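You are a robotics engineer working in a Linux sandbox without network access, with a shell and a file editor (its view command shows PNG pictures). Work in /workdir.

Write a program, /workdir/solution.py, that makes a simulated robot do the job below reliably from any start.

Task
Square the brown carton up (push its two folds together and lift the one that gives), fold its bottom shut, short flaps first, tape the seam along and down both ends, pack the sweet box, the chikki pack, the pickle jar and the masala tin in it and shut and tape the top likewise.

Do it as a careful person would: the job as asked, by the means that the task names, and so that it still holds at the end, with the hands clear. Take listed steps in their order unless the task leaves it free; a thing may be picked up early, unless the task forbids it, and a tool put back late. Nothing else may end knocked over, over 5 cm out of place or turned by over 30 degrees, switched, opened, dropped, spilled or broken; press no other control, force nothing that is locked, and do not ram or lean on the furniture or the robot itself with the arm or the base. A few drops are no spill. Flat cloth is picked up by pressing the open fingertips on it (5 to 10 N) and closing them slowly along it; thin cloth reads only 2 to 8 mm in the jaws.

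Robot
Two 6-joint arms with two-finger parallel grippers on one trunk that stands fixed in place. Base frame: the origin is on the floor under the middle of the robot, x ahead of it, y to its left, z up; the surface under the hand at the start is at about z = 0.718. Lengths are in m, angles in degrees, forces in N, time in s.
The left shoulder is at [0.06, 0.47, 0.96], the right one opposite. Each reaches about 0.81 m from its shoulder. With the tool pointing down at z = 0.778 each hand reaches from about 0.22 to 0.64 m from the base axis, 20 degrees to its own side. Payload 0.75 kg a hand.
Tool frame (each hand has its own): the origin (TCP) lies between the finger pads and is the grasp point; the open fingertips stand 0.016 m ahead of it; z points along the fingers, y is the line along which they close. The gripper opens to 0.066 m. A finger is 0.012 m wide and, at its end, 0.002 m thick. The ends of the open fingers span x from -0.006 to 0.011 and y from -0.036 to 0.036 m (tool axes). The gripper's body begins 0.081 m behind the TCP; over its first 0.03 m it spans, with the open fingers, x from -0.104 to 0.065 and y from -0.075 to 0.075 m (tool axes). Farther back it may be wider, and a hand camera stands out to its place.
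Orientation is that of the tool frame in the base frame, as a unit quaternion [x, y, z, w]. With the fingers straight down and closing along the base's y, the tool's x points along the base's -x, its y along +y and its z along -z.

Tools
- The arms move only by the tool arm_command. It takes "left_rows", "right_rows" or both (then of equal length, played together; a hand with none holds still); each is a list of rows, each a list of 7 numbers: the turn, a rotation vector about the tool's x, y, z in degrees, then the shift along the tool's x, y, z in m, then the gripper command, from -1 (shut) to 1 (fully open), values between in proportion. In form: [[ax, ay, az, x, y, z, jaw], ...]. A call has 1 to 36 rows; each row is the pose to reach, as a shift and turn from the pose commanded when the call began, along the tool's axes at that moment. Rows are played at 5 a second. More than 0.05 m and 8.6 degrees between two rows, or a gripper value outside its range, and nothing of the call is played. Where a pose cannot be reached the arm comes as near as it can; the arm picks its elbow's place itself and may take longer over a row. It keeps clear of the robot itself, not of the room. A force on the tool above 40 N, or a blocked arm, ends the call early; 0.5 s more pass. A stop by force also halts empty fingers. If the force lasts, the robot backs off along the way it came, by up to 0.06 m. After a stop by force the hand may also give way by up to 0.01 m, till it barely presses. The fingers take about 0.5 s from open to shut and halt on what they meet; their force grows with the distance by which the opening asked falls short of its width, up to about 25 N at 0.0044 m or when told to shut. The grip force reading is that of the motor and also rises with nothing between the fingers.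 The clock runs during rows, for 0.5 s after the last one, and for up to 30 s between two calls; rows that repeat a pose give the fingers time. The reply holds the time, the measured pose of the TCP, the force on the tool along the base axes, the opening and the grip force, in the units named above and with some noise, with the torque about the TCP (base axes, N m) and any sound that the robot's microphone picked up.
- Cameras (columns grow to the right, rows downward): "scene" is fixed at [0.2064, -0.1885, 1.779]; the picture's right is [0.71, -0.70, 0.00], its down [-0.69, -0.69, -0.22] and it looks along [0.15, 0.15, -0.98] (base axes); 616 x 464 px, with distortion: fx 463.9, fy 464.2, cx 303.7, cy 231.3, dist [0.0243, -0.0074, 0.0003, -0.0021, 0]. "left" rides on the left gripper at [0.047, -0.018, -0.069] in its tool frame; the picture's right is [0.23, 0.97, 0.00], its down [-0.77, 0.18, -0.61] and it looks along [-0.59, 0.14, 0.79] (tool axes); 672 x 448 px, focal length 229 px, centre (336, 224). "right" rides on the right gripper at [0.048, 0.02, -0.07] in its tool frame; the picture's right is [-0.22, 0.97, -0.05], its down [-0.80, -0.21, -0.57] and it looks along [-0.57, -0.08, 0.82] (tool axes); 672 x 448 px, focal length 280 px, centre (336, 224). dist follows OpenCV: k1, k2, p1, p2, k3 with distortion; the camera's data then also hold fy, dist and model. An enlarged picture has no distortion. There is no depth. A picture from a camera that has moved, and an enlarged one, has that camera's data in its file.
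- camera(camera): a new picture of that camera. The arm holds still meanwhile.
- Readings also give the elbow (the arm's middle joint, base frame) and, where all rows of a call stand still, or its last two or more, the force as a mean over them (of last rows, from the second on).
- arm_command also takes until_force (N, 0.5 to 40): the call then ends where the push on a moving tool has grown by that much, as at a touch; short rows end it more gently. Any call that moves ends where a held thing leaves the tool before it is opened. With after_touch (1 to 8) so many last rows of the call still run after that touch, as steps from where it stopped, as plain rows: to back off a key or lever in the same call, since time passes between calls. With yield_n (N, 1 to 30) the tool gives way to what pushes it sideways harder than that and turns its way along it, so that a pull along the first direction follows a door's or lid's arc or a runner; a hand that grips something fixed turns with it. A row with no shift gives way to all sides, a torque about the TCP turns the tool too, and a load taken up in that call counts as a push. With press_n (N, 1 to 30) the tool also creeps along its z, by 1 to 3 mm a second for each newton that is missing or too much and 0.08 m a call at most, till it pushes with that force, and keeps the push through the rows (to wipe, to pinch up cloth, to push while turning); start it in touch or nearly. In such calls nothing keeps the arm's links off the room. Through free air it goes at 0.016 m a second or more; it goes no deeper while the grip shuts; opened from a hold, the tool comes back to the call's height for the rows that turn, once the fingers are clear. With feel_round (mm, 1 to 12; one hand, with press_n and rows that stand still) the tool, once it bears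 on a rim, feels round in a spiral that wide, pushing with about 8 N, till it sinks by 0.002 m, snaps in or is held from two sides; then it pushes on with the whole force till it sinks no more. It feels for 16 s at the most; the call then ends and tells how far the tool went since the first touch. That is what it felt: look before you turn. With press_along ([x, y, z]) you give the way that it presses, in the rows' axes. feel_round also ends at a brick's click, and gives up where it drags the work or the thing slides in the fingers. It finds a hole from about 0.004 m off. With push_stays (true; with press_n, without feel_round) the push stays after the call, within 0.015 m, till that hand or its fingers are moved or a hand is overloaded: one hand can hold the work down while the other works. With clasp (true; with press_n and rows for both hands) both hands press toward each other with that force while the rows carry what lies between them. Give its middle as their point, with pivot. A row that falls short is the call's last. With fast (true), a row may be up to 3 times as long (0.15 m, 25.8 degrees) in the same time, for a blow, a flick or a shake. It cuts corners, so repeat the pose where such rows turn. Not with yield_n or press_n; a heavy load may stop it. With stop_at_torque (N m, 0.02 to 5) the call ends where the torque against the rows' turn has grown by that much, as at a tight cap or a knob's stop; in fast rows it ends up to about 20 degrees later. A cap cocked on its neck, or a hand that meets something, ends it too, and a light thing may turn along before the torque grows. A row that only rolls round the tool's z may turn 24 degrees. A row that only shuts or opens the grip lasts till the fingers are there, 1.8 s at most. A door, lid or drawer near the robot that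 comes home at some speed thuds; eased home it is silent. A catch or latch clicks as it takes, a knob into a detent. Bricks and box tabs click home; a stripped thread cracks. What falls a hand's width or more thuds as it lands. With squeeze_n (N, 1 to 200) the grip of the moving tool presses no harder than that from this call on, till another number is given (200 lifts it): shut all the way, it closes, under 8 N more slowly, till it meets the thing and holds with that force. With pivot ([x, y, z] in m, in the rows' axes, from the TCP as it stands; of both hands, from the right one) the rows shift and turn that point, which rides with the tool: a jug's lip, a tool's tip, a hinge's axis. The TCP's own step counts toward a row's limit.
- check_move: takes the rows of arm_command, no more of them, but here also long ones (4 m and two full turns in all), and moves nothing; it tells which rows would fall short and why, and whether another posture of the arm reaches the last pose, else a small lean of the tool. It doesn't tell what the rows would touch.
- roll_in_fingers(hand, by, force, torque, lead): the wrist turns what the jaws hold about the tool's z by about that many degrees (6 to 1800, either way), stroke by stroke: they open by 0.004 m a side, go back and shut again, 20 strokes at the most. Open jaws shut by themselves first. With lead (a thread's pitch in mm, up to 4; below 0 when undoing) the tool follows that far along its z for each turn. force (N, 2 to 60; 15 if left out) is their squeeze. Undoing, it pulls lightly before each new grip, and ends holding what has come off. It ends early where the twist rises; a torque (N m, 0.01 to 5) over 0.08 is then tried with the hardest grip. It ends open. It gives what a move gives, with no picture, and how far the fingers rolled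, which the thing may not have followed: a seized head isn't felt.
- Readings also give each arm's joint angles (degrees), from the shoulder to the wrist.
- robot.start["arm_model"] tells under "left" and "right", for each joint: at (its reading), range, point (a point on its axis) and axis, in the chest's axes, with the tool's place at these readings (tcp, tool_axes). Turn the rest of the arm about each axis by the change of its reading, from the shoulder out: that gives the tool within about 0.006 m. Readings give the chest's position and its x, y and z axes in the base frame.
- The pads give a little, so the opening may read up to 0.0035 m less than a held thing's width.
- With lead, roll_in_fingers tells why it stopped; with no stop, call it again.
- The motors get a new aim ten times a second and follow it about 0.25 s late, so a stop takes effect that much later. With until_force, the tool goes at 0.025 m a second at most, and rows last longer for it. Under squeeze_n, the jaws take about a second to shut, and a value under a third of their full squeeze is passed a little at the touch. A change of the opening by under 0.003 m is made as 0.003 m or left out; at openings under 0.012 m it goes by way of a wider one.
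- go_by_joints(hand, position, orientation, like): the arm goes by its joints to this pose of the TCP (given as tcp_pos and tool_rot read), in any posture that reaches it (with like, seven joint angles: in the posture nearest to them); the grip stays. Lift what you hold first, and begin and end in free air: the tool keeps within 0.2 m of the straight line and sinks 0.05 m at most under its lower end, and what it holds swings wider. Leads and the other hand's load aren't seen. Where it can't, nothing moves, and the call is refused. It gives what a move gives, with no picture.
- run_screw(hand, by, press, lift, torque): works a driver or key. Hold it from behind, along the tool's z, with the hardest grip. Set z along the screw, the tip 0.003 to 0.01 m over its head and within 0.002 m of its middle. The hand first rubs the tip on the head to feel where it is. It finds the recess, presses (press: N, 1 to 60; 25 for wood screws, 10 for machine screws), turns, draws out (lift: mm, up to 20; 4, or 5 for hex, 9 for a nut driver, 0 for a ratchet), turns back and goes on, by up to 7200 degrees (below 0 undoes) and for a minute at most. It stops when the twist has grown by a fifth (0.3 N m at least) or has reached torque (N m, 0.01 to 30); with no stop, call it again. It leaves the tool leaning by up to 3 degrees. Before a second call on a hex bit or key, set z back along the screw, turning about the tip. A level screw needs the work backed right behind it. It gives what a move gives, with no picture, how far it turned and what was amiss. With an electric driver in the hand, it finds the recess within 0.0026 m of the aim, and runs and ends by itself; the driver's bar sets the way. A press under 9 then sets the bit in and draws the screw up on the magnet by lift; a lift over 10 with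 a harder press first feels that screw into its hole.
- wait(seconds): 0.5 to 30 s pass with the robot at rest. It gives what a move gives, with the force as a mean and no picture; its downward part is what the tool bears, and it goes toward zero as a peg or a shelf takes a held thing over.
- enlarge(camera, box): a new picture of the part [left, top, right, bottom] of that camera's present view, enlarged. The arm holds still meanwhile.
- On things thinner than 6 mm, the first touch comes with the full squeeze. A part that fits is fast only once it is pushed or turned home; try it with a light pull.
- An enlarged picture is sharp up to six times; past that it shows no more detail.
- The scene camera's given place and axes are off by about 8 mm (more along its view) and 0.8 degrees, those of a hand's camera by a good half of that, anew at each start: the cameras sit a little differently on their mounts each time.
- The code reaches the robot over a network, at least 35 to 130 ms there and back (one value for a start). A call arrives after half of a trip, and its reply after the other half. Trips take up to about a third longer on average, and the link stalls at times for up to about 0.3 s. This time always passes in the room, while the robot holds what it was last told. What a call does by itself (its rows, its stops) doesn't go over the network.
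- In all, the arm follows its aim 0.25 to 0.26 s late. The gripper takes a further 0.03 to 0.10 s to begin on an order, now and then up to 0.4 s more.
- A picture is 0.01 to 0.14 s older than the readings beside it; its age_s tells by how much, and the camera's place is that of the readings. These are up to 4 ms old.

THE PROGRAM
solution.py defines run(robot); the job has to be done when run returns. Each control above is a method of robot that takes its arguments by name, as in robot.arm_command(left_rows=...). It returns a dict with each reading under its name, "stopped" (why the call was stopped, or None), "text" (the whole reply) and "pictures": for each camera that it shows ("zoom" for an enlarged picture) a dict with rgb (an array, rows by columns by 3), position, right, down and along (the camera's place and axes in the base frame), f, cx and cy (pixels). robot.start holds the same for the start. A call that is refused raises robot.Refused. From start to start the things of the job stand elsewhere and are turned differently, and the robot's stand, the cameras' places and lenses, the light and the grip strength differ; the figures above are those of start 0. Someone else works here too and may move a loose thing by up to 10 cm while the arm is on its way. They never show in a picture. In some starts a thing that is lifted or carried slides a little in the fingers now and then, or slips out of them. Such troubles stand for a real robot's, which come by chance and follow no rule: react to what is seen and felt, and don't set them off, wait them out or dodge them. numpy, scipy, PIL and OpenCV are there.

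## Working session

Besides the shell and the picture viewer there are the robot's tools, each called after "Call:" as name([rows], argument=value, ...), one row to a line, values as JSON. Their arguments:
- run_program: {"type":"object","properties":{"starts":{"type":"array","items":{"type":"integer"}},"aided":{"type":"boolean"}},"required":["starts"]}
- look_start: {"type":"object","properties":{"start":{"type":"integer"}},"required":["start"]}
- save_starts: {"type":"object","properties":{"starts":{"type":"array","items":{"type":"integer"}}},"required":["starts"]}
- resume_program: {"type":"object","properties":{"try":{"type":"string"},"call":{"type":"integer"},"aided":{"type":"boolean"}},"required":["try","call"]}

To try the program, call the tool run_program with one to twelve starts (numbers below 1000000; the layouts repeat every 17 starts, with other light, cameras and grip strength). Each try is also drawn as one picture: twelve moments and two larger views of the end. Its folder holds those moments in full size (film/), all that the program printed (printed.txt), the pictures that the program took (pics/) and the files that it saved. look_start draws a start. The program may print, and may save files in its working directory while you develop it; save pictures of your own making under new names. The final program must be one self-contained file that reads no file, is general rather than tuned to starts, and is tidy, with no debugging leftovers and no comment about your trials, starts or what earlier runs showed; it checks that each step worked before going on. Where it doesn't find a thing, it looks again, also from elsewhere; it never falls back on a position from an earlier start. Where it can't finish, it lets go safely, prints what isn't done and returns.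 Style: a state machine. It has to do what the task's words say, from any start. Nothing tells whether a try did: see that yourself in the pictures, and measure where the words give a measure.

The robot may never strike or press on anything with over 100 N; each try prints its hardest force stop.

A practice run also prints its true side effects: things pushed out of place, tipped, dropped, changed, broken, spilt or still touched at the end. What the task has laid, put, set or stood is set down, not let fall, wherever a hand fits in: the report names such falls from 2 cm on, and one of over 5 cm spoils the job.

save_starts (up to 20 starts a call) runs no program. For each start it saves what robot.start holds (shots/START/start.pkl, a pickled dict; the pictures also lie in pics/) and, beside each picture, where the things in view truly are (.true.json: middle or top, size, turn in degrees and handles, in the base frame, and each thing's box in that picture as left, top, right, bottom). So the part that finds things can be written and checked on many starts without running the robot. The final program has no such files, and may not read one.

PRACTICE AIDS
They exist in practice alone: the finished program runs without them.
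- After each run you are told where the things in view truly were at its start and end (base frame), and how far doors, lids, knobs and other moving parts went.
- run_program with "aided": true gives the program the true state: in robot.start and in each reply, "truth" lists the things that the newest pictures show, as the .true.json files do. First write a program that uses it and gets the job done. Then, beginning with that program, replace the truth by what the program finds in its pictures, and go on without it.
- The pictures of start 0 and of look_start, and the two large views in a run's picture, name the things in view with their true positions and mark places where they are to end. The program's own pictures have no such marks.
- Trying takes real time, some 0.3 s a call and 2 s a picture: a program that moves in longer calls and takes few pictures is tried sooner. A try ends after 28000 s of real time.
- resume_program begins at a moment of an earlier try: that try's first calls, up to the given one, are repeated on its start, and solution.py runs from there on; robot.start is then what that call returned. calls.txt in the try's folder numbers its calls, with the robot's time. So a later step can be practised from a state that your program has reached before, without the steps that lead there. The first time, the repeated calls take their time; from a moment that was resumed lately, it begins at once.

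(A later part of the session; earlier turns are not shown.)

```bash
cd /workdir && cat src/dev.py mk.py dry.py rep.py tmp/det.py show.sh
```

```text
import pickle, traceback, time
np.set_printoptions(precision=4, suppress=True, linewidth=200)
_LOG = []
_CALLS = []


def log(*a):
    _LOG.append(f'[{len(_CALLS)+CALL0}] ' + ' '.join(str(x) for x in a))


class Spy:
    def __init__(self, robot):
        self._r = robot
        self.start = robot.start
        self.Refused = robot.Refused
        self.truth = {t['name']: t for t in robot.start.get('truth', [])}

    def __getattr__(self, name):
        f = getattr(self._r, name)

        def g(**kw):
            try:
                r = f(**kw)
            except self.Refused as e:
                _CALLS.append((name, kw, {'refused': str(e)}))
                log('REFUSED', name, e)
                raise
            rec = {k: v for k, v in r.items() if k != 'pictures'}
            rec['pictures'] = {c: {k: v for k, v in p.items() if k != 'rgb'} for c, p in r.get('pictures', {}).items()}
            _CALLS.append((name, kw, rec))
            self.fresh = set()
            for line in r['text'].split('\n'):
                if name in ('arm_command', 'wait', 'go_by_joints') and not line.startswith(('time_s', 'left_', 'right_', 'chest', 'left joints allow', 'right joints allow', 'pictures')):
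                    log('TEXT', line)
            for t in r.get('truth', []):
                self.truth[t['name']] = t
                self.fresh.add(t['name'])
            return r
        return g

    def angles(self):
        return ' '.join(''.join(w[0] for w in n.split()[2:]).upper() + f"={t['now']:.0f}" + ('' if n in self.fresh else '?')
                        for n, t in sorted(self.truth.items()) if abs(t.get('now', 0)) > 1.5 and 'back wall' not in n and 'right wall' not in n)

    def thing(self, n):
        t = self.truth.get(n)
        return None if t is None else f"{n}{'' if n in self.fresh else '?'} c={t['centre']} yaw={t['yaw']} tilt={t['tilt']} z={t['foot_top_z']}"


def rep(A, h, tag=''):
    T, C = A.tool(h), A.cmd[h]
    log(tag, h[0].upper(), 'p', T[:3, 3].round(3), 'err', ((T[:3, 3] - C[:3, 3]) * 1000).round(1), rotvec(T[:3, :3] @ C[:3, :3].T).round(1),
        'F', A.force(h), 'w', A.width(h), A.last[h + '_grasp_force'])


_MARKS = {}


def mark(name, state):
    _MARKS[name] = (len(_CALLS) + CALL0, pickle.dumps(state))
    log('MARK', name)


def run(robot):
    spy = Spy(robot)
    try:
        main(spy)
    except Exception:
        log(traceback.format_exc())
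        print(traceback.format_exc()[-150:])
    finally:
        open('log.txt', 'w').write('\n'.join(_LOG) + '\n')
        pickle.dump(_CALLS, open('calls.pkl', 'wb'))
        pickle.dump(_MARKS, open('marks.pkl', 'wb'))


def box_at(robot, X, half):
    p = SCENE; d = np.asarray(X) - p['position']; z = d @ p['along']
    u = p['cx'] + p['f'] * (d @ p['right']) / z; v = p['cy'] + p['f'] * (d @ p['down']) / z; h = half * p['f'] / z; w = h * 616 / 464
    u = min(max(u, w), 616 - w); v = min(max(v, h), 464 - h)
    return [int(u - w), int(v - h), int(u + w), int(v + h)]


SCENE = None


def snap(robot, X, half=0.2):
    global SCENE
    if SCENE is None:
        SCENE = robot.start.get('pictures', {}).get('scene') or robot.camera(camera='scene')['pictures']['scene']
    return robot.enlarge(camera='scene', box=box_at(robot, X, half))


def rp(B, h, tag=''):
    a = B[h]; T, C = a.tool, a.aim
    log(tag, h[0].upper(), 'tip', (apply(T, TIP) - EZ * B.table).round(3), 'err', ((T[:3, 3] - C[:3, 3]) * 1000).round(1),
        rotvec(T[:3, :3] @ C[:3, :3].T).round(1), 'F', a.force.round(0), 'w', a.width, 'q', a.q.round(0).astype(int))


def truth_boxes(robot, B, extra=None):
    for n, t in {**(extra or {}), **robot.truth}.items():
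        if 'foot_top_z' in t and n != 'brown carton':
            B.things[n] = (pose(t['centre'], rot(EZ, t['yaw'])), np.array(t['size']) / 2)


def dev_body(robot, cal):
    if STATE is not None:
        B, tr, ex = pickle.loads(STATE)
        B2 = Body.__new__(Body); B2.__dict__.update(B); B2.robot = robot
        for h in HANDS:
            a = Arm.__new__(Arm); a.__dict__.update(B2.arms[h]); B2.arms[h] = a
        robot.truth = {**tr, **robot.truth}; robot.fresh = set()
        return B2, ex
    B = Body(robot)
    for h in HANDS:
        B[h].calibrate(np.array(cal[h][0])); B[h].mount = np.array(cal[h][1])
    B.table = cal['carton'][3]
    truth_boxes(robot, B, cal['truth'])
    return B, None


def dmark(name, B, ex=None):
    B.rest()
    d = {k: v for k, v in B.__dict__.items() if k not in ('robot', 'reply')}
    d['arms'] = {h: a.__dict__ for h, a in B.arms.items()}
    mark(name, (d, B.robot.truth, ex))


def lean(d, el):
    return axes(d * cosd(el) - EZ * sind(el), np.cross(EZ, d))


def lw(robot):
    return max((robot.truth[n]['now'] for n in ('brown carton left wall', 'brown carton right wall') if n in robot.fresh), default=-1)


CO = vec(-0.001, 0, 0.016)


def true_walls(robot):
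    """name -> (middle, inward normal) of a standing carton, from the truth"""
    tr = robot.truth
    P = {k: np.array(tr[n]['centre']) for k, n in dict(F='brown carton', B='brown carton back wall', L='brown carton left wall', R='brown carton right wall').items()}
    c = sum(P.values()) / 4
    out = {}
    for k, along in (('F', P['R'] - P['L']), ('B', P['R'] - P['L']), ('L', P['B'] - P['F']), ('R', P['B'] - P['F'])):
        n = unit(np.cross(EZ, along)); n *= np.sign(n @ (c - P[k]))
        out[k] = (P[k] + EZ * (LONG_RIM if k in 'FB' else SHORT_RIM), n)
    return c, out


def hand_parts(width, cam=(0.05, 0.0, -0.069)):
    P = {}
    for s, nm in ((1, '+'), (-1, '-')):
        tip = block((-0.0011, 0.0093), (0, 0.002), (0.016,)); mid = block((-0.0165, 0.0204), (0.004, 0.0224), (-0.034,)); root = block((-0.028, 0.028), (0.007, 0.0265), (-0.057, -0.075))
        P['tip' + nm] = (np.vstack([tip, mid]) + (0, width / 2, 0)) * (1, s, 1)
        P['root' + nm] = (np.vstack([root, mid]) + (0, width / 2, 0)) * (1, s, 1)
    P['rail'] = block((-0.038, 0.032), (-0.075, 0.075), (-0.078, -0.105))
    P['d405'] = block((-0.055, -0.115), (-0.022, 0.022), (-0.095, -0.14))
    P['cube'] = block((-0.006, 0.019), (-0.014, 0.014), (-0.003, -0.024)) + cam
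    P['body'] = block((-0.025, 0.025), (-0.03, 0.03), (-0.105, -0.23))
    return P


def hull_dist(A, B):
    D = (A[:, None] - B).reshape(-1, 3)
    w = optimize.nnls(np.vstack([D.T, np.full(len(D), 10.0)]), vec(0, 0, 0, 10.0))[0]
    return np.linalg.norm(w @ D / w.sum())


def near(A, B, limit=0.012):
    out = []
    for a, pa in A.items():
        for b, pb in B.items():
            if np.maximum(pa.min(0) - pb.max(0), pb.min(0) - pa.max(0)).max() < limit and (d := hull_dist(pa, pb)) < limit:
                out.append(f'{a}/{b}:{d*1000:.0f}')
    return ' '.join(out)


def at(T, parts):
    return {k: apply(T, p) for k, p in parts.items()}


def box_parts(up=(0, 0, 0, 0), down=(0, 0, 0, 0)):
    """in the rim frame; order left, far, right, near"""
    names = [p + s for p in ('w', 'f', 'leg') for s in 'LFRN']
    return {n: p - EZ * LONG_RIM for n, p in zip(names, carton_parts(90, up, down))}


def true_rim(robot, near_yaw):
    tr = robot.truth
    f = tr['brown carton']; c = np.array(tr['brown carton inside top']['centre']) if 'brown carton inside top' in tr else true_walls(robot)[0]
    yaw = near_yaw + (f['yaw'] - near_yaw + 90) % 180 - 90
    return pose((c[0], c[1], f['centre'][2] + LONG_RIM), rot(EZ, yaw))


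def stat(B, t):
    r = B.robot
    log(t, r.angles(), r.thing('brown carton')[12:-16], [((B[h].tool - B[h].aim)[:3, 3] * 1000).round().astype(int).tolist() for h in HANDS])


ROLLER=vec(0.1055,-0.061,0.029)
def work(at,head,pitch):
    t=rot(EZ,head)@EX; l=np.cross(EZ,t)
    R=rot(l,-pitch)@np.column_stack([-(EZ+t)/2**.5,(EZ-t)/2**.5,l])
    return placed(R,ROLLER,at)


def gun_in_hand(B,H):
    g=B.robot.truth['red tape gun']; T=inv(B['right'].tool@inv(H))
    log('gun', 'red tape gun' in B.robot.fresh, ((apply(T,g['centre'])-(-0.0365,-0.0087,0.029))*1000).round(),(apply(T,g['handles'][0])*1000).round(),g['yaw'],g['tilt'],B['right'].width)


def true_hold(B,H):
    g=B.robot.truth['red tape gun']; T=B['right'].tool; P=pose((-0.069,-0.024,0.018))
    def G(p): return T@inv(H)@P@twist(p)@inv(P)
    def f(p):
        M=G(p)
        return np.r_[(apply(M,(-0.0365,-0.0087,0.029))-g['centre'])/0.0007,(apply(M,(-0.13,-0.0245,0.029))-g['handles'][0])/0.0007,
            (math.degrees(math.acos(M[2,2]))-g['tilt'])/0.4,wrap(heading(M[:3,0])-g['yaw'])*math.hypot(*M[:2,0])/0.4,p[:3]/0.003,p[3]/1,p[4]/10,p[5]/3]
    r=optimize.least_squares(f,np.zeros(6)); log('hold',(r.x*(1e3,1e3,1e3,1,1,1)).round(1),round(r.cost,1),g['tilt'])
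    return inv(G(r.x))@T


def look_from(B, hand, eye, target, ups=(0, 180, 90, -90, 45, -45, 135, -135)):
    """dev: bring the hand's camera near eye, looking at target"""
    s = SIDE[hand]
    cz = unit(vec(-0.58, 0.11 * s, 0.805)); cp = vec(0.047, -0.019 * s, -0.069)
    C = axes(cz, EY)
    for a in ups:
        z = unit(np.asarray(target) - eye)
        R = axes(z, np.cross(EZ, z)) @ rot(EZ, a + 180) @ C.T
        T = placed(R, cp, eye)
        p = B.posture_for(hand, [T])
        if p is not None and B.room(hand, p[0]) > 0.015:
            B.travel(hand, T)
            return B.robot.camera(camera=hand)
    log('no look', eye)
#!/usr/bin/env python3
"""mk.py exp.py [run mark] : build solution.py from parts"""
import sys,pickle,glob,re
exp=open(sys.argv[1]).read()
m=re.match(r'#parts (.*)',exp)
parts=m.group(1).split() if m else ['kin','arms0','dev']
src=''.join(open(f'src/{p}.py').read() for p in parts)
call0,state=0,None
if len(sys.argv)>2:
    d=glob.glob(f'runs/{int(sys.argv[2]):03d}_*')[0]
    call0,state=pickle.load(open(d+'/marks.pkl','rb'))[sys.argv[3]]
    print('resume',d,'call',call0)
src+=f'\nCALL0={call0}\nSTATE={state!r}\n'+exp
open('solution.py','w').write(src)
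compile(src,'solution.py','exec')
#!/usr/bin/env python3
"""offline access to the current solution.py's definitions, with a Body that moves nothing"""
import pickle
exec(open('/workdir/solution.py').read())
class _Fake:
    Refused=Exception
    start=pickle.load(open('/workdir/shots/2/start.pkl','rb'))
def body():
    B=Body(_Fake()); B.table=0.718
    return B
def reach(hand,T):
    return round(float(np.linalg.norm(T[:3,3]-T[:3,2]*0.2-shoulder(hand))),3)
def why(hand,poses):
    for T in poses: print(reach(hand,T),[q.round(0).astype(int).tolist() for q in postures(hand,T)])
if __file__.endswith('dry.py'):
    import sys
    def _play(self,paths,**o):
        for h,p in paths.items():
            a=self[h]; a.goal=a.q=p[-1]; a.reading=forward(h,p[-1])[0]; a.width=(a.jaw+1)/2*OPEN; a.sure=True
            s=min(slack(q) for q in p); e=min(q[2] for q in p); pl=min(box_gap(a.balls(q),PLATFORM) for q in p)
            if s<8 or e<32 or pl<0.01: print('  tight',h,'slack',round(s),'elbow',round(e),'platform',round(pl,3),'after',_LOG[-1][:40] if _LOG else '')
    Body.reply={}; Body.play=_play; Body.rest=lambda s,t=0:None
    _pf=Body.posture_for
    def pf(self,hand,poses):
        r=_pf(self,hand,poses)
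        if r is None: print('UNREACHABLE',hand); why(hand,poses)
        self[hand].sure=True
        return r
    Body.posture_for=pf
    _Fake.camera=lambda s,**k:_Fake.start; _Fake.enlarge=lambda s,**k:_Fake.start
    spy=Spy(_Fake()); spy.truth={} if STATE else spy.truth; spy.fresh=set()
    try: main(spy); print('dry ok')
    except Exception: print(traceback.format_exc()[-700:]); print(_LOG[-2:])
    if len(sys.argv)>1: print('\n'.join(_LOG))
"""offline replay of recorded runs through the production code"""
from dv import *
import time
for _p in ('arms','eyes'): exec(open(f'/workdir/src/{_p}.py').read())
SET=[(64,0),(64,1),(64,36),(64,3),(64,4),(64,5),(64,6),(63,7),(64,25),(64,9),(64,10),(64,11),(64,12),(63,13),(65,14),(65,15),(65,16)]
class Replay:
    def __init__(s,key):
        s.dir=rundir(key); s.calls=calls(key); P=pics(key); s.shots=[]
        s.start=pickle.load(open(f'/workdir/shots/{key[1]}/start.pkl','rb'))
        P=[f for f in P if not os.path.basename(f).startswith('000')]
        tags={}
        for l in open(s.dir+'/log.txt'):
            if l[0]=='[' and l[1:l.index(']')].isdigit(): tags.setdefault(int(l[1:l.index(']')]),l[l.index(']')+2:].strip())
        last=s.start; tr=alltruth(key[1])
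        for i,(n,kw,r) in enumerate(s.calls):
            tr={**tr,**{t['name']:t for t in r.get('truth',[])}}
            if 'left_tcp_pos' in r: last=r
            if n in ('camera','enlarge'):
                s.shots.append(dict(cam=kw['camera'] if n=='camera' else 'zoom',file=P[len(s.shots)],reply=last,tag=tags.get(i+1,''),truth=tr,call=i+1))
        s.truth=tr
    def camera(s,camera): return {'pictures':{camera:loadpic(s.now['file'])}}
    def enlarge(s,camera,box): return {'pictures':{'zoom':loadpic(s.now['file'])}}
    def view(s,E,shot):
        s.now=shot; E.body.take(shot['reply'])
        for a in E.body.arms.values(): a.goal=a.q
        return E.zoom(vec(0.4,0,0.72),0.2) if shot['cam']=='zoom' else E.shot(shot['cam'])
    def tagged(s,t): return [x for x in s.shots if x['tag'].startswith(t)]
def load(key,n=13):
    R=Replay(key); B=Body(R); E=Eyes(B)
    p,m,w=pickle.load(open(f'/workdir/tmp/cal{n}_{key[1]}.pkl','rb'))
    for h,o in zip(HANDS,(p[:18],p[18:36])): B[h].calibrate(o); B[h].mount=m[h]
    E.whites=w; E.fix=E.whole.given@twist(p[36:42])@inv(E.whole.given); B.table=p[45]
    F=lambda c:pose((c[0],c[1],c[3]),rot(EZ,c[2]))
    R.gauge=F(p[42:])@inv(F(trueflat(R.truth)))
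    return R,B,E,p
def crop(v,parts,at,half=40,k=5,edges=None):
    c=v.project(at).round().astype(int); M=np.array([[k,0,-(c[0]-half)*k],[0,k,-(c[1]-half)*k]],float)
    im=np.clip(cv2.warpAffine(v.rgb,M,(2*half*k,)*2,flags=cv2.INTER_CUBIC),0,255).astype(np.uint8)
    for p in outline(v,parts,v.pose,1.5)[2]: cv2.circle(im,((p-c+half)*k).round().astype(int),1,(0,255,0),-1)
    if edges is not None:
        for p in edges[2]: cv2.circle(im,((p-c+half)*k).round().astype(int),2,(255,0,255),-1)
    return im
def tframe(R,n,tr=None):
    t=(tr or R.truth)[n]; F=R.gauge@pose((*t['centre'][:2],t['foot_top_z'][0]),rot(EZ,t['yaw']))
    return F@pose((0.0365,0.0087,0)) if 'gun' in n else F
def visible(v,X,m=31): return sample(cv2.dilate(v.hidden,np.ones((m,m)),borderValue=1),v.project(X)[None,None],1)[0,0]==0 and apply(inv(v.pose),X)[2]>0
import sys; sys.path.insert(0,'/workdir')
from rep import *
from multiprocessing import Pool
cv2.setNumThreads(1)
def one(key):
    R,B,E,p=load(key,8); S=[R.view(E,s) for s in R.shots[:4]]; v=S[0]; out={}
    E.find_table(v); L=B.things['leaflet']=E.find_leaflet(v); B.things['chikki pack']=(tframe(R,'chikki pack')@pose((0,0,0.014)),GOODS['chikki pack']/2)
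    im=plan_of(v,v.rgb,B.table); im=np.clip(im*150/np.percentile(im,80),0,255).astype(np.uint8); im[np.abs(E.inside-0.003)<0.0025]=(255,0,0)
    D=inv(tframe(R,'leaflet'))@L[0]; out['leaf']=np.r_[apply(D,(0,-0.164,0.05))[:2]*1000+(0,96.5),heading(D[:3,0])]
    def err(n,f):
        if f is None: return np.r_[[np.nan]*6,E.dbg]
        D=inv(tframe(R,n))@f[0]; return np.r_[D[:2,3]*1000,(heading(D[:3,0])+90)%180-90 if n[0] in 'cs' else 0,(2*f[1]-R.truth[n]['size'])*1000,E.dbg]
    for n in GOODS:
        out[n+' whole']=err(n,E.find_good(n,S[0])); out[n+' zoom']=err(n,E.find_good(n,S[1] if visible(S[1],tframe(R,n)[:3,3],81) else S[3])); out[n+' hover']=err(n,E.find_good(n,R.view(E,R.tagged('good '+n)[0])))
    for k,V in (('all',[S[0]]+[R.view(E,s) for s in R.tagged('cal right')[:8]]),('scene',S[:1]),('near',[R.view(E,R.tagged('gun')[0])])):
        G=E.find_gun(V); D=inv(tframe(R,'red tape gun'))@G if G is not None else np.eye(4)*np.nan; out['gun '+k]=np.r_[D[:2,3]*1000,heading(D[:3,0]),E.dbg]
    return im[::-1,::-1],out
r=Pool(2).map(one,SET,1); save([x[0] for x in r],cols=5)
for k in r[0][1]:
    A=np.array([x[1][k] for x in r]); print(k,'miss',[SET[i][1] for i in np.nonzero(np.isnan(A[:,0]))[0]],'mean',np.nanmean(A,0).round(1),'max',np.nanmax(np.abs(A),0).round(2),'min',A[:,-2:].min(0).round(2))

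print(np.array([[x[1]['masala tin '+k][-2:] for x in r] for k in ('whole','zoom','hover')]).transpose(0,2,1).round(2))
R,B,E,p=load((64,25)); v=R.view(E,R.tagged('good chikki')[0]); save([v.rgb.astype(np.uint8),(blue_map(v)*255).astype(np.uint8)],'tmp/b.png')#!/bin/bash
# show.sh cols scale [skip]: log + montage of the last run
cd /workdir; d=$(ls -d runs/* | sort -t/ -k2 -n | tail -1); echo $d; date +%T; cat $d/log.txt | grep -v -e '^  ' | cut -c1-200
rm -f tmp/a.png; f=$(ls $d/pics/*.png 2>/dev/null | sort -t/ -k4 -n | grep -v -e /000_ -e "${NOSCENE:-_scene}" | tail -n +${3:-1}); [ -n "$f" ] && ./mont.py tmp/a.png ${1:-4} ${2:-0.6} $f
true
```

```bash
cd /workdir && for f in s1 e6 e8 e9 e14 e20 e22 e25 e31; do echo "#### $f"; cat exp/$f.py; echo; done
```

```text
#### s1
#parts kin vis arms eyes dev
def main(robot):
    B=Body(robot); E=Eyes(B)
    B.things={'low':(pose((0.5,0,0.75)),vec(0.5,1,0.05)),'far':(pose((0.82,0,0.85)),vec(0.2,0.7,0.15))}
    for h in sorted(HANDS,key=lambda h:-abs(B[h].tool[1,3])): B.travel(h,REST)
    v=View(robot.camera(camera='scene')['pictures']['scene'])
    for X in ((0.45,0.2,0.72),(0.42,-0.3,0.72),(0.75,-0.1,0.72)): snap(robot,X,0.28)
    v.white=np.median(plan_of(v,v.tint,0.72)[50:125,100:300].reshape(-1,2),0)
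    card=plan_of(v,card_map(v),0.72); best=(-1e9,)
    g=(np.indices((131,131)).transpose(1,2,0)-65)*CELL
    for yaw in range(-180,0,3):
        d=(np.abs(g@rot(EZ,yaw)[:2,:2])-(0.187,0.131)).max(2)
        s=cv2.filter2D(card,-1,np.where(d<0,1.0,-1.0*(d<0.02)).astype(np.float32),borderType=cv2.BORDER_CONSTANT)
        best=max(best,(s.max(),yaw,*FLOOR_PLAN.reshape(-1,2)[s.argmax()]))
    log(best); o=vec(*best[2:],0.72); W=vec(1.5,1.5,1,1,1,0.5)
    for h in HANDS:
        Q=E.viewpoints(h,o,0.26,0.45,80); log(len(Q)); pick=[min(Q,key=lambda q:np.abs(q-REST).sum())]
        while len(pick)<13: pick.append(max(Q,key=lambda q:min(np.linalg.norm((q-p)*W) for p in pick)))
        for part in (pick[:8],pick[8:]):
            while part:
                q=part.pop(int(np.argmin([np.abs(p-B[h].goal).max() for p in part])))
                B.travel(h,q); robot.camera(camera=h); log('cal',h)
        B.travel(h,REST)
    B.things={}; truth_boxes(robot,B); B.table=robot.truth['sweet box']['foot_top_z'][0]
    B.things.setdefault('leaflet',(pose((0.82,-0.2,0.85)),vec(0.2,0.3,0.15)))
    for n in ('sweet box','chikki pack','pickle jar','masala tin'):
        t=robot.truth[n]
        yaws=[t['yaw'],t['yaw']+180] if 'box' in n or 'pack' in n else [0,180]
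        opts=[(abs(q[5]),i,q) for i,a in enumerate(yaws) for q in B['left'].solutions(placed(rot(EZ,a)@axes(-EZ,EY),TIP,(*t['centre'][:2],B.table+0.11))) if q[4]>0]
        q=min(opts)[2] if opts else min(E.viewpoints('left',vec(*t['centre']),0.16,0.25,20),key=lambda q:np.abs(q-B['left'].goal).sum())
        B.travel('left',q); robot.camera(camera='left'); log('good',n)
    B.travel('left',REST)
    if 'red tape gun' not in robot.truth:
        B.travel('right',E.viewpoints('right',vec(0.4,-0.6,0.72),0.3,0.4,5)[0]); robot.camera(camera='right'); log('search')
    Q=E.viewpoints('right',vec(*robot.truth['red tape gun']['centre']),0.2,0.3,20); Q.sort(key=lambda q:np.abs(q-REST).sum())
    for q in (Q[0],Q[5]): B.travel('right',q); robot.camera(camera='right'); log('gun')
    pickle.dump(robot.truth,open('truth.pkl','wb'))

#### e6
#parts kin vis arms dev devcal
def main(robot):
    cal=CAL[2]; B,ex=dev_body(robot,cal)
    def lw(): return max((robot.truth[n]['now'] for n in ('brown carton left wall','brown carton right wall') if n in robot.fresh),default=-1)
    def st(t): log(t,'LW',lw(),robot.thing('brown carton'))
    zt=B.table; t=robot.truth['brown carton']; yaw=t['yaw']
    o=vec(*t['centre'][:2],zt); u=rot(EZ,yaw)@EX; v=np.cross(EZ,u)
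    P=lambda a,b,z:o+a*u+b*v+z*EZ
    def lean(d,el):
        z=d*cosd(el)-EZ*sind(el)
        return axes(z,np.cross(EZ,d))
    CO=vec(-0.001,0,0.016)
    B.things['carton']=(pose(P(0.075,0,0.006),rot(EZ,yaw)),vec(0.185,0.131,0.007))
    L=placed(lean(u,84),CO,P(-0.115,0,0.0005))
    B.travel('left',shifted(L,EZ*0.04-u*0.01)); B.settle('left'); B.move(left=[shifted(L,-u*0.01),L],speed=0.04); rp(B,'left')
    R=lambda r,a,el=50:placed(lean(-u,el),CO,P(0.11+r*cosd(a),0,0.0037+r*sind(a)))
    B.travel('right',shifted(R(0.165,1),EZ*0.04)); B.settle('right'); B.move(right=[R(0.165,0.8),R(0.149,0.8)],speed=0.04); rp(B,'right'); st('down')
    def RR(a,el,up):
        own=CO+vec(-0.294,0,-0.956)*up
        return placed(lean(-u,el),own,P(0.1137+0.15*cosd(a),0,0.0037+0.15*sind(a))),own
    for f,a,el,up,ell in ((5,2,50,0.005,84),(11,2,50,0.005,84),(11,5,50,0.005,84),(11,9,52,0.005,84),(9,14,56,0.006,84),(7,22,64,0.007,84),(5,35,75,0.009,84),(4,50,85,0.011,70),(3,70,90,0.012,52),(2,85,95,0.012,40),(2,95,95,0.012,38)):
        R_,own=RR(a,el,up); d=unit(-u*(0.22+0.15*cosd(a))-EZ*0.15*sind(a))
        B['left'].push=(u*f-EZ*3,CO); B['right'].push=(d*f,own)
        L=placed(lean(u,ell),CO,P(-0.115,0,0.0104*cosd(ell)))
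        B.move(left=L,right=R_,speed=0.01+a*0.001); rp(B,'right',f); st(a)
        if a in (50,95): robot.camera(camera='right'); snap(robot,P(0.075,0,0.05))
    dmark('sq',B); B['right'].push=(0*u,CO)
    for a in (88,80,70,60,50):
        B.move(right=RR(a,90,0.012)[0],speed=0.04); st(a)
    B.rest(10); st('rest'); B.rest(20); st('rest'); log(robot.angles()); snap(robot,P(0.075,0,0.05))
    dmark('sq2',B)

#### e8
#parts kin vis arms dev devcal
def main(robot):
    cal=CAL[2]; B,ex=dev_body(robot,cal)
    def st(t): log(t,'LW',lw(robot),robot.thing('brown carton'))
    zt=B.table; yaw=-86.5
    o=vec(0.433,0.001,zt); u=rot(EZ,yaw)@EX; v=np.cross(EZ,u)
    P=lambda a,b,z:o+a*u+b*v+z*EZ
    HK=vec(0.004,-0.0337,0.004)
    def RR(a,el=78):
        return placed(axes(-u*cosd(el)-EZ*sind(el),-u),HK,P(0.1137+0.15*cosd(a),0,0.0037+0.15*sind(a)))
    B.move(right=[shifted(B['right'].aim,u*0.03-EZ*0.02),shifted(B['right'].aim,u*0.04+EZ*0.04)]); st('free')
    B.move(right=[shifted(RR(37),u*0.02+EZ*0.04),shifted(RR(37),u*0.01),RR(37)]); st('on')
    for f,a in ((3,50),(3,70),(2,88)):
        d=unit(-u*(0.22+0.15*cosd(a))-EZ*0.15*sind(a))
        B['right'].push=(d*f,HK)
        B.move(right=RR(a),speed=0.06); rp(B,'right',f); st(a)
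    B.press('right',-u*2-EZ*8,HK); rp(B,'right'); st('pressed')
    B['left'].push=(0*u,CO); L=B['left'].aim
    B.move(left=[shifted(L,-u*0.05+EZ*0.01),placed(lean(u,60),TIP,P(-0.28,0,0.1))]); st('left away'); rp(B,'right'); snap(robot,P(0,0,0.1))
    dmark('sq',B)
    for a in (100,110,120,130):
        B.move(right=RR(a),speed=0.05); rp(B,'right'); st(a)
    snap(robot,P(0,0,0.1))
    B['right'].push=(-u*2-EZ*4,HK)
    for a in (110,90,80,70,60,50):
        B.move(right=RR(a),speed=0.05); st(a)
        if a==80:
            B['right'].push=(0*u,HK); B.move(right=shifted(RR(70),EZ*0.03),speed=0.03); st('let go'); B.rest(20); st('rest'); break

#### e9
#parts kin vis arms dev devcal
def main(robot):
    cal=CAL[2]; B,ex=dev_body(robot,cal)
    def st(t): log(t,'LW',lw(robot),robot.thing('brown carton'))
    zt=B.table; yaw=-86.5
    o=vec(0.433,0.001,zt); u=rot(EZ,yaw)@EX; v=np.cross(EZ,u)
    P=lambda a,b,z:o+a*u+b*v+z*EZ
    HK=vec(0.004,-0.0337,0.004)
    def RR(a,el=78):
        return placed(axes(-u*cosd(el)-EZ*sind(el),-u),HK,P(0.1137+0.15*cosd(a),0,0.0037+0.15*sind(a)))
    B['right'].push=(-u*2-EZ*5,HK)
    B.move(right=[RR(a) for a in (100,110,120,130)],speed=0.05); st('over')
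    B.press('right',-EZ*15,HK); st('hard')
    B['right'].push=(-u*2-EZ*4,HK)
    B.move(right=[RR(a) for a in (120,110,100,90,80)],speed=0.05)
    B['right'].push=(0*u,HK); B.move(right=shifted(RR(70),EZ*0.04),speed=0.03); st('let go')
    B.things['carton']=(pose(P(0.01,0,0.08),rot(EZ,yaw)),vec(0.13,0.131,0.08))
    B.move(right=shifted(RR(70),EZ*0.06+u*0.15))
    dmark('tube',B)
    box=B.things.pop('red tape gun')
    for el,gx in ((70,-0.069),(50,-0.069)):
        g=robot.truth['red tape gun']; R=rot(EZ,g['yaw']); G=pose(vec(*g['centre'][:2],zt)-R@vec(-0.0365,-0.0087,0),R)
        T=G@placed(lean(EX,el),(0.004,0,0.006),(gx,-0.024,0.018))
        B.travel('right',shifted(T,EZ*0.07-R@EX*0.005)); B.settle('right'); log(robot.thing('red tape gun'))
        B.move(right=[shifted(T,-R@EX*0.005),T],speed=0.05); rp(B,'right'); B.grip('right',0); rp(B,'right'); log(robot.thing('red tape gun'))
        robot.camera(camera='right')
        B.move(right=shifted(T,EZ*0.04),speed=0.03); rp(B,'right'); log(robot.thing('red tape gun')); B.rest(10); rp(B,'right'); log(robot.thing('red tape gun'),B.reply['right_grasp_force'])
        robot.camera(camera='right')
        B.move(right=shifted(T,EZ*0.003),speed=0.03); B.grip('right',OPEN); B.move(right=shifted(T,EZ*0.07-R@EX*0.01)); log(robot.thing('red tape gun'))

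#### e14
#parts kin vis arms dev devcal
def main(robot):
    cal=CAL[2]; B,ex=dev_body(robot,cal)
    def st(t): log(t,robot.angles(),robot.thing('brown carton')[12:])
    zt=B.table; yaw=-86.3; u=rot(EZ,yaw)@EX; v=np.cross(EZ,u)
    edge=vec(0.435,-0.019,0.865)-v*0.1312
    hd=rot(EZ,28)@v
    def T(d,el): return placed(axes(hd*cosd(el)-EZ*sind(el),-EZ),TIP,edge+hd*d)
    way=[shifted(T(-0.035,42),EZ*0.03),T(0,30),T(0.03,20),T(0.055,3)]
    G=way[-1]; W=pose(edge+v*0.1312,np.column_stack([u,-EZ,v]))   # back wall frame
    def Wt2(t,s,z): return pose(W[:3,3]*(1,1,0)*(1-s)+vec(0.465,-0.05,0)*s+EZ*(zt+z),rot(EZ,yaw*(1-s)-90*s)@rot(EX,-90-90*t))
    rel=inv(W)@G
    turn=[Wt2(t,s,z)@rel for t,s,z in ((0,0,0.17),(0.17,0.1,0.2),(0.33,0.3,0.215),(0.5,0.5,0.22),(0.67,0.7,0.21),(0.83,0.9,0.185),(1,1,0.16),(1,1,0.132))]
    log(np.array(B.posture_for('right',way+turn))[::6].round(0))
    B.grip('right',0.04); B.travel('right',way[0],way[1:]+turn); B.settle('right')
    B.move(right=way[1:],speed=0.05)
    B.grip('right',0); st('pinched')
    B['right'].weight=(1.0,vec(0,0,0.06))
    B.move(right=turn[:2],speed=0.05); st('up')
    B.move(right=turn[2:-1],speed=0.08,spin=25); st('turned')
    B.move(right=turn[-1],speed=0.03); st('down'); rp(B,'right')
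    B['right'].weight=(0.0,vec(0,0,0.06))
    B.grip('right',0.04); B.move(right=shifted(turn[-1],-turn[-1][:3,2]*0.08)); st('stood')
    tr=robot.truth
    c=(np.array(tr['brown carton']['centre'])+np.array(tr['brown carton back wall']['centre']))/2
    B.things['carton']=(pose(c,rot(EZ,tr['brown carton']['yaw'])),vec(0.125,0.08,0.131)); log(c)
    dmark('stood',B)
    if tr['brown carton']['tilt']<80: return
    op=lw(robot); y0=tr['brown carton']['yaw']
    x=rot(EZ,y0)@EX
    def P(s,a,r=0.05,el=45):
        n=rot(EZ,y0+90-op)@EX*s
        h=c-x*s*0.112+EZ*0.0518
        return placed(lean(n,el),TIP,h+r*(n*sind(a)+EZ*cosd(a))+(-n*cosd(a)+EZ*sind(a))*0.005)
    for h,s in (('left',1),('right',-1)):
        B.grip(h,0.05); B.travel(h,P(s,-20),[P(s,a) for a in (0,45,90,110)]); B.settle(h)
    for a in (0,10,20,30,45,60,75,90):
        B.move(left=P(1,a),right=P(-1,a),speed=0.04); st(a)
    snap(robot,c)
    B.move(left=[P(1,a) for a in (70,50,30)],right=[P(-1,a) for a in (70,50,30)]); st('rel')
    B.move(left=[P(1,a) for a in (50,70,90,110)],right=[P(-1,a) for a in (50,70,90,110)],speed=0.05); st('110'); rp(B,'left'); rp(B,'right')
    robot.camera(camera='right')
    B.move(left=[P(1,a) for a in (90,70,50,30)],right=[P(-1,a) for a in (90,70,50,30)]); st('rel')
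    dmark('short',B,c)

#### e20
#parts kin vis arms dev devcal
def main(robot):
    cal=CAL[2]; B,ex=dev_body(robot,cal)
    def st(t): log(t,robot.angles(),robot.thing('brown carton')[12:-16],[((B[h].tool-B[h].aim)[:3,3]*1000).round().astype(int).tolist() for h in HANDS])
    c,W=true_walls(robot)
    x=rot(EZ,-88)@EX
    def P(s,X,z,el,*_):
        n=x*s
        return placed(lean(n,el),vec(0.0093,0,0.016),c-n*0.112+EZ*0.0518+n*X/1000+EZ*z/1000)
    steps=[(-12,105,-17,0),(22,89,-17,0),(42,76,-17,4),(58,58,-17,4),(68,40,-10,4),(72,24,3,4),(66,12,12,4),(55,2,20,5),(45,-2,30,5),(45,25,30,2),(35,70,30,0),(45,40,20,3),(48,15,20,5),(45,-2,30,5),(42,-10,38,6),(37,-18,46,7),(30,-24,55,8),(24,-28,62,8),(40,0,45,2),(40,30,35,0),(30,70,30,0)]
    for h,s in (('left',1),('right',-1)):
        B.grip(h,0.066); B.travel(h,P(s,*steps[0]),[P(s,*a) for a in steps]); B.settle(h)
    for a in steps[1:]:
        for h in HANDS: B[h].push=(-EZ*a[3],TIP)
        B.move(left=P(1,*a),right=P(-1,*a),speed=0.03,spin=20); st(a)
        if a[1]==-28: snap(robot,c)
        if a is steps[8]: dmark('held',B,c)
    B.move(left=P(1,0,110,40),right=P(-1,0,110,40)); snap(robot,c)
    dmark('short',B,c)

#### e22
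#parts kin vis arms dev devcal
def main(robot):
    cal=CAL[2]; B,ex=dev_body(robot,cal)
    K0=true_rim(robot,-89)
    B.things['carton']=(K0@pose((0,0,-LONG_RIM)),vec(0.115,0.08,0.131))
    def P(s,X,z): return K0@placed(axes(EY*sind(10)-EZ*cosd(10),-EX),TIP,(-s*(0.1118-X/1000),0.026,z/1000-0.0039))
    for h,s in (('left',1),('right',-1)):
        B.grip(h,0.045); B.travel(h,P(s,14,105)); B.settle(h)
    for X,z in ((14,20),(14,-10),(10,-22),(3,-27)):
        for h in HANDS: B[h].push=(-EZ*(3 if z<0 else 0),TIP)
        B.move(left=P(1,X,z),right=P(-1,X,z),speed=0.04); stat(B,z)
    for h in HANDS: B.grip(h,0); stat(B,(B['left'].width,B['right'].width))
    for h in HANDS: B.grip(h,0.045)
    for h in HANDS: B[h].push=(0*EZ,TIP)
    B.move(left=[P(1,14,-10),P(1,14,105)],right=[P(-1,14,-10),P(-1,14,105)],speed=0.05); stat(B,'free')
    B.move(left=P(1,-150,120))
    K=pose((0.41,-0.04,K0[2,3]),rot(EZ,-15))
    def G(d): return placed(axes(-EZ,EY),TIP,(0,-0.0775,FLAP-d))
    way=[K0@G(-0.03),K0@G(0.055),shifted(K0@G(0.055),EZ*0.008),shifted(K@G(0.055),EZ*0.008),K@G(0.055),K@G(-0.03)]
    B.grip('right',0.04); B.travel('right',way[0],way[1:]); B.settle('right')
    B.move(right=way[1],speed=0.05); B.grip('right',0); stat(B,'pinched')
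    B.move(right=way[2:5],speed=0.05); stat(B,'turned'); B.grip('right',0.04); B.move(right=way[5]); stat(B,'free')
    if robot.fresh: K=true_rim(robot,-15); log(K[:3,3])
    B.things['carton']=(K@pose((0,0,-LONG_RIM)),vec(0.115,0.08,0.131))
    def P(s,X,z,el,*_):
        n=-EY*s
        return K@placed(lean(n,el),vec(0.0093,0,0.016),-n*0.0769+n*X/1000+EZ*z/1000)
    steps=[(-12,105,-17,0),(22,89,-17,0),(42,76,-17,5),(58,58,-17,6),(68,40,-10,6),(70,24,3,6),(64,12,12,6),(55,2,20,8),(50,0,25,9),(45,25,30,2),(35,70,30,0)]
    for h,s in (('left',1),('right',-1)):
        B.grip(h,0.066); B.travel(h,P(s,*steps[0]),[P(s,*a) for a in steps]); B.settle(h)
    dmark('turned',B,K)
    for a in steps[1:]:
        for h in HANDS: B[h].push=(-EZ*a[3],TIP)
        B.move(left=P(1,*a),right=P(-1,*a),speed=0.03,spin=20); stat(B,a)
        if a is steps[8]: snap(robot,K[:3,3]); dmark('held',B,K)
    B.move(left=P(1,0,110,30),right=P(-1,0,110,30)); snap(robot,K[:3,3])
    dmark('long',B,K)

#### e25
#parts kin vis arms dev devcal
def main(robot):
    cal=CAL[2]; B,ex=dev_body(robot,cal); zt=B.table
    K0=true_rim(robot,-89)
    B.things['carton']=(K0@pose((0,0,-LONG_RIM)),vec(0.115,0.08,0.131))
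    def P(s,X,z): return K0@placed(axes(EY*sind(10)-EZ*cosd(10),-EX),TIP,(-s*(0.1118-X/1000),0.026,z/1000-0.0039))
    for h,s in (('left',1),('right',-1)):
        B.grip(h,0.045); B.travel(h,P(s,14,105)); B.settle(h)
    for X,z in ((14,20),(14,-10),(10,-22),(3,-27)):
        for h in HANDS: B[h].push=(-EZ*(3 if z<0 else 0),TIP)
        B.move(left=P(1,X,z),right=P(-1,X,z),speed=0.04); stat(B,z)
    for h in HANDS: B.grip(h,0); stat(B,(B['left'].width,B['right'].width))
    for h in HANDS: B.grip(h,0.045)
    for h in HANDS: B[h].push=(0*EZ,TIP)
    B.move(left=[P(1,14,-10),P(1,14,105)],right=[P(-1,14,-10),P(-1,14,105)],speed=0.05); stat(B,'free')
    B.move(left=P(1,-150,120))
    K=pose((0.38,-0.09,K0[2,3]),rot(EZ,-15))
    def G(d): return placed(axes(-EZ,EY),TIP,(0,-0.0775,FLAP-d))
    way=[K0@G(-0.03),K0@G(0.055),shifted(K0@G(0.055),EZ*0.008),shifted(K@G(0.055),EZ*0.008),K@G(0.055),K@G(-0.03)]
    B.grip('right',0.04); B.travel('right',way[0],way[1:]); B.settle('right')
    B.move(right=way[1],speed=0.05); B.grip('right',0); stat(B,'pinched')
    B.move(right=way[2:5],speed=0.05); stat(B,'turned'); B.grip('right',0.04); B.move(right=way[5]); stat(B,'free')
    if robot.fresh: K=true_rim(robot,-15); log(K[:3,3])
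    B.things['carton']=(K@pose((0,0,-LONG_RIM)),vec(0.115,0.08,0.131))
    def P(s,X,z,el,*_):
        n=-EY*s
        return K@placed(lean(n,el),vec(0.0093,0,0.016),-n*0.0769+n*X/1000+EZ*z/1000)
    steps=[(-12,105,-17,0),(22,89,-17,0),(42,76,-17,5),(58,58,-17,6),(68,40,-10,6),(70,24,3,6),(64,12,12,6),(55,2,20,8),(50,0,25,9),(45,25,30,2),(35,70,30,0)]
    for h,s in (('left',1),('right',-1)):
        B.grip(h,0.066); B.travel(h,P(s,*steps[0]),[P(s,*a) for a in steps]); B.settle(h)
    for a in steps[1:]:
        for h in HANDS: B[h].push=(-EZ*a[3],TIP)
        B.move(left=P(1,*a),right=P(-1,*a),speed=0.03,spin=20); stat(B,a)
    B.move(left=P(1,0,110,30),right=P(-1,0,110,30))
    K=true_rim(robot,-15); B.things['carton']=(K@pose((0,0,-LONG_RIM-0.012)),vec(0.115,0.08,0.12))
    g=robot.truth['red tape gun']; R=rot(EZ,g['yaw']); G=pose(vec(*g['centre'][:2],zt)-R@vec(-0.0365,-0.0087,0),R)
    def hold(el): return placed(lean(EX,el)@rot(EZ,180),(0.004,0,0.006),(-0.069,-0.024,0.018))
    H=hold(46); T=G@H
    W=work(vec(0.51,-0.2,zt+0.2),164,20)@H
    way=[shifted(T,EZ*0.07-R@EX*0.005),shifted(T,-R@EX*0.005),T,shifted(T,EZ*0.04),shifted(T,EZ*0.1)]
    B.grip('right',OPEN); B.travel('right',way[0],way[1:]); B.settle('right'); log(robot.thing('red tape gun'))
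    box=B.things.pop('red tape gun')
    B.move(right=way[1:3],speed=0.05); rp(B,'right'); B.grip('right',0); rp(B,'right'); gun_in_hand(B,H)
    B['right'].weight=(3.0,apply(inv(H),(-0.01,-0.01,0.029)))
    B.move(right=way[3],speed=0.03); gun_in_hand(B,H); B.move(right=way[4]); gun_in_hand(B,H); B.rest(3); rp(B,'right'); gun_in_hand(B,H)
    B['right'].held=np.c_[apply(inv(H),[(0,0,0.029),(0.09,-0.05,0.029)]),(0.06,0.04)]
    B.travel('right',W); rp(B,'right'); gun_in_hand(B,H)
    H=placed(lean(EX,39)@rot(EZ,180),(0.004,0,0.006),(-0.0715,-0.026,0.018))
    def L(y,z,el,*_): return K@placed(lean(-EY,el)@rot(EZ,180),CO,(-0.03,y/1000,z/1000))
    steps=[(-32,75,17,0),(-32,52,17,2),(-28,35,17,5),(-18,18,19,7),(-10,2,23,10)]
    B.travel('left',L(*steps[0]),[L(*a) for a in steps]); B.settle('left')
    for a in steps[1:]:
        B['left'].push=(-EZ*a[3],TIP); B.move(left=L(*a),speed=0.03); stat(B,a)
    K=true_rim(robot,-15); log(K[:3,3]); dmark('held',B,(K,H,G))

#### e31
#parts kin vis arms dev devcal
def main(robot):
    cal=CAL[2]; B,(K,H,G)=dev_body(robot,cal); zt=B.table
    def W(x,z,pitch,fx,fz,yaw=0): return K@work(vec(x/1000,0,z/1000),180+yaw,pitch)@H
    def L(y,z,el,*_): return K@placed(lean(-EY,el)@rot(EZ,180),CO,(-0.03,y/1000,z/1000))
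    def go(*a,speed=0.02,settle=0):
        B['right'].push=(K[:3,:3]@vec(a[3],0,a[4]),apply(inv(H),ROLLER))
        B.move(right=W(*a),speed=speed,spin=20,settle=settle); r=B['right']; g=robot.truth['red tape gun']
        log(a,(apply(inv(K)@r.tool@inv(H),ROLLER)*1000).round(),g['tilt'],(apply(inv(K),g['centre'])*1000).round(),r.width,robot.thing('brown carton')[12:-24])
    go(150,10,25,0,0); go(140,-55,40,0,0)
    if robot.fresh: H=true_hold(B,H)
    go(130,-55,42,0,0)
    for z in (-55,-36,-20,-4): go(126,z,42,-11,0)
    for a in [(134,-4,40,0,0),(130,24,35,0,0),(104,24,33,0,0)]: go(*a)
    H=true_hold(B,H); go(104,18,33,0,0,settle=0.0015); robot.camera(camera='left')
    for x in (104,95,85,75,65,55,45): go(x,14,33,0,-7)
    robot.camera(camera='left')
    B['left'].push=(0*EZ,TIP); B.move(left=[L(-5,15,25),L(50,15,30)],speed=0.04); stat(B,'lifted')
    B['left'].push=(-10*EZ,TIP); B.move(left=L(50,2,35),speed=0.03); stat(B,'pressed')
    for a in [(0,14,33,0,-7),(-50,14,28,0,-7),(-104,14,22,0,-7),(-104,24,20,0,0),(-134,24,-10,0,0),(-134,-8,-30,0,0)]: go(*a)
    H=true_hold(B,H); go(-131,-8,-30,0,0,settle=0.0015)
    for z in (-8,-16,-24,-32,-40,-48,-56): go(-126,z,-30,8,0)
    dmark('end',B,(K,H,G))
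    for p in (-20,-10,0,10,20,30): go(-126,-56,p,9,0)
    for a in [(-126,-66,30,8,0),(-126,-76,30,8,0),(-145,-76,30,0,0),(-160,-76,30,0,0),(-160,0,25,0,0),(-160,60,25,0,0)]: go(*a)
    B['left'].push=(0*EZ,TIP); B.move(left=shifted(B['left'].aim,vec(0,0.05,0.08)))
    B.travel('right',work(vec(0.4,-0.4,zt+0.25),164,20)@H)
    look_from(B,'left',apply(K,(0.18,0.17,0.05)),apply(K,(0.11,0,-0.03)))
    look_from(B,'left',apply(K,(-0.22,0.12,0.1)),apply(K,(-0.11,0,-0.03)))
    dmark('cut',B,(K,H,G))
```

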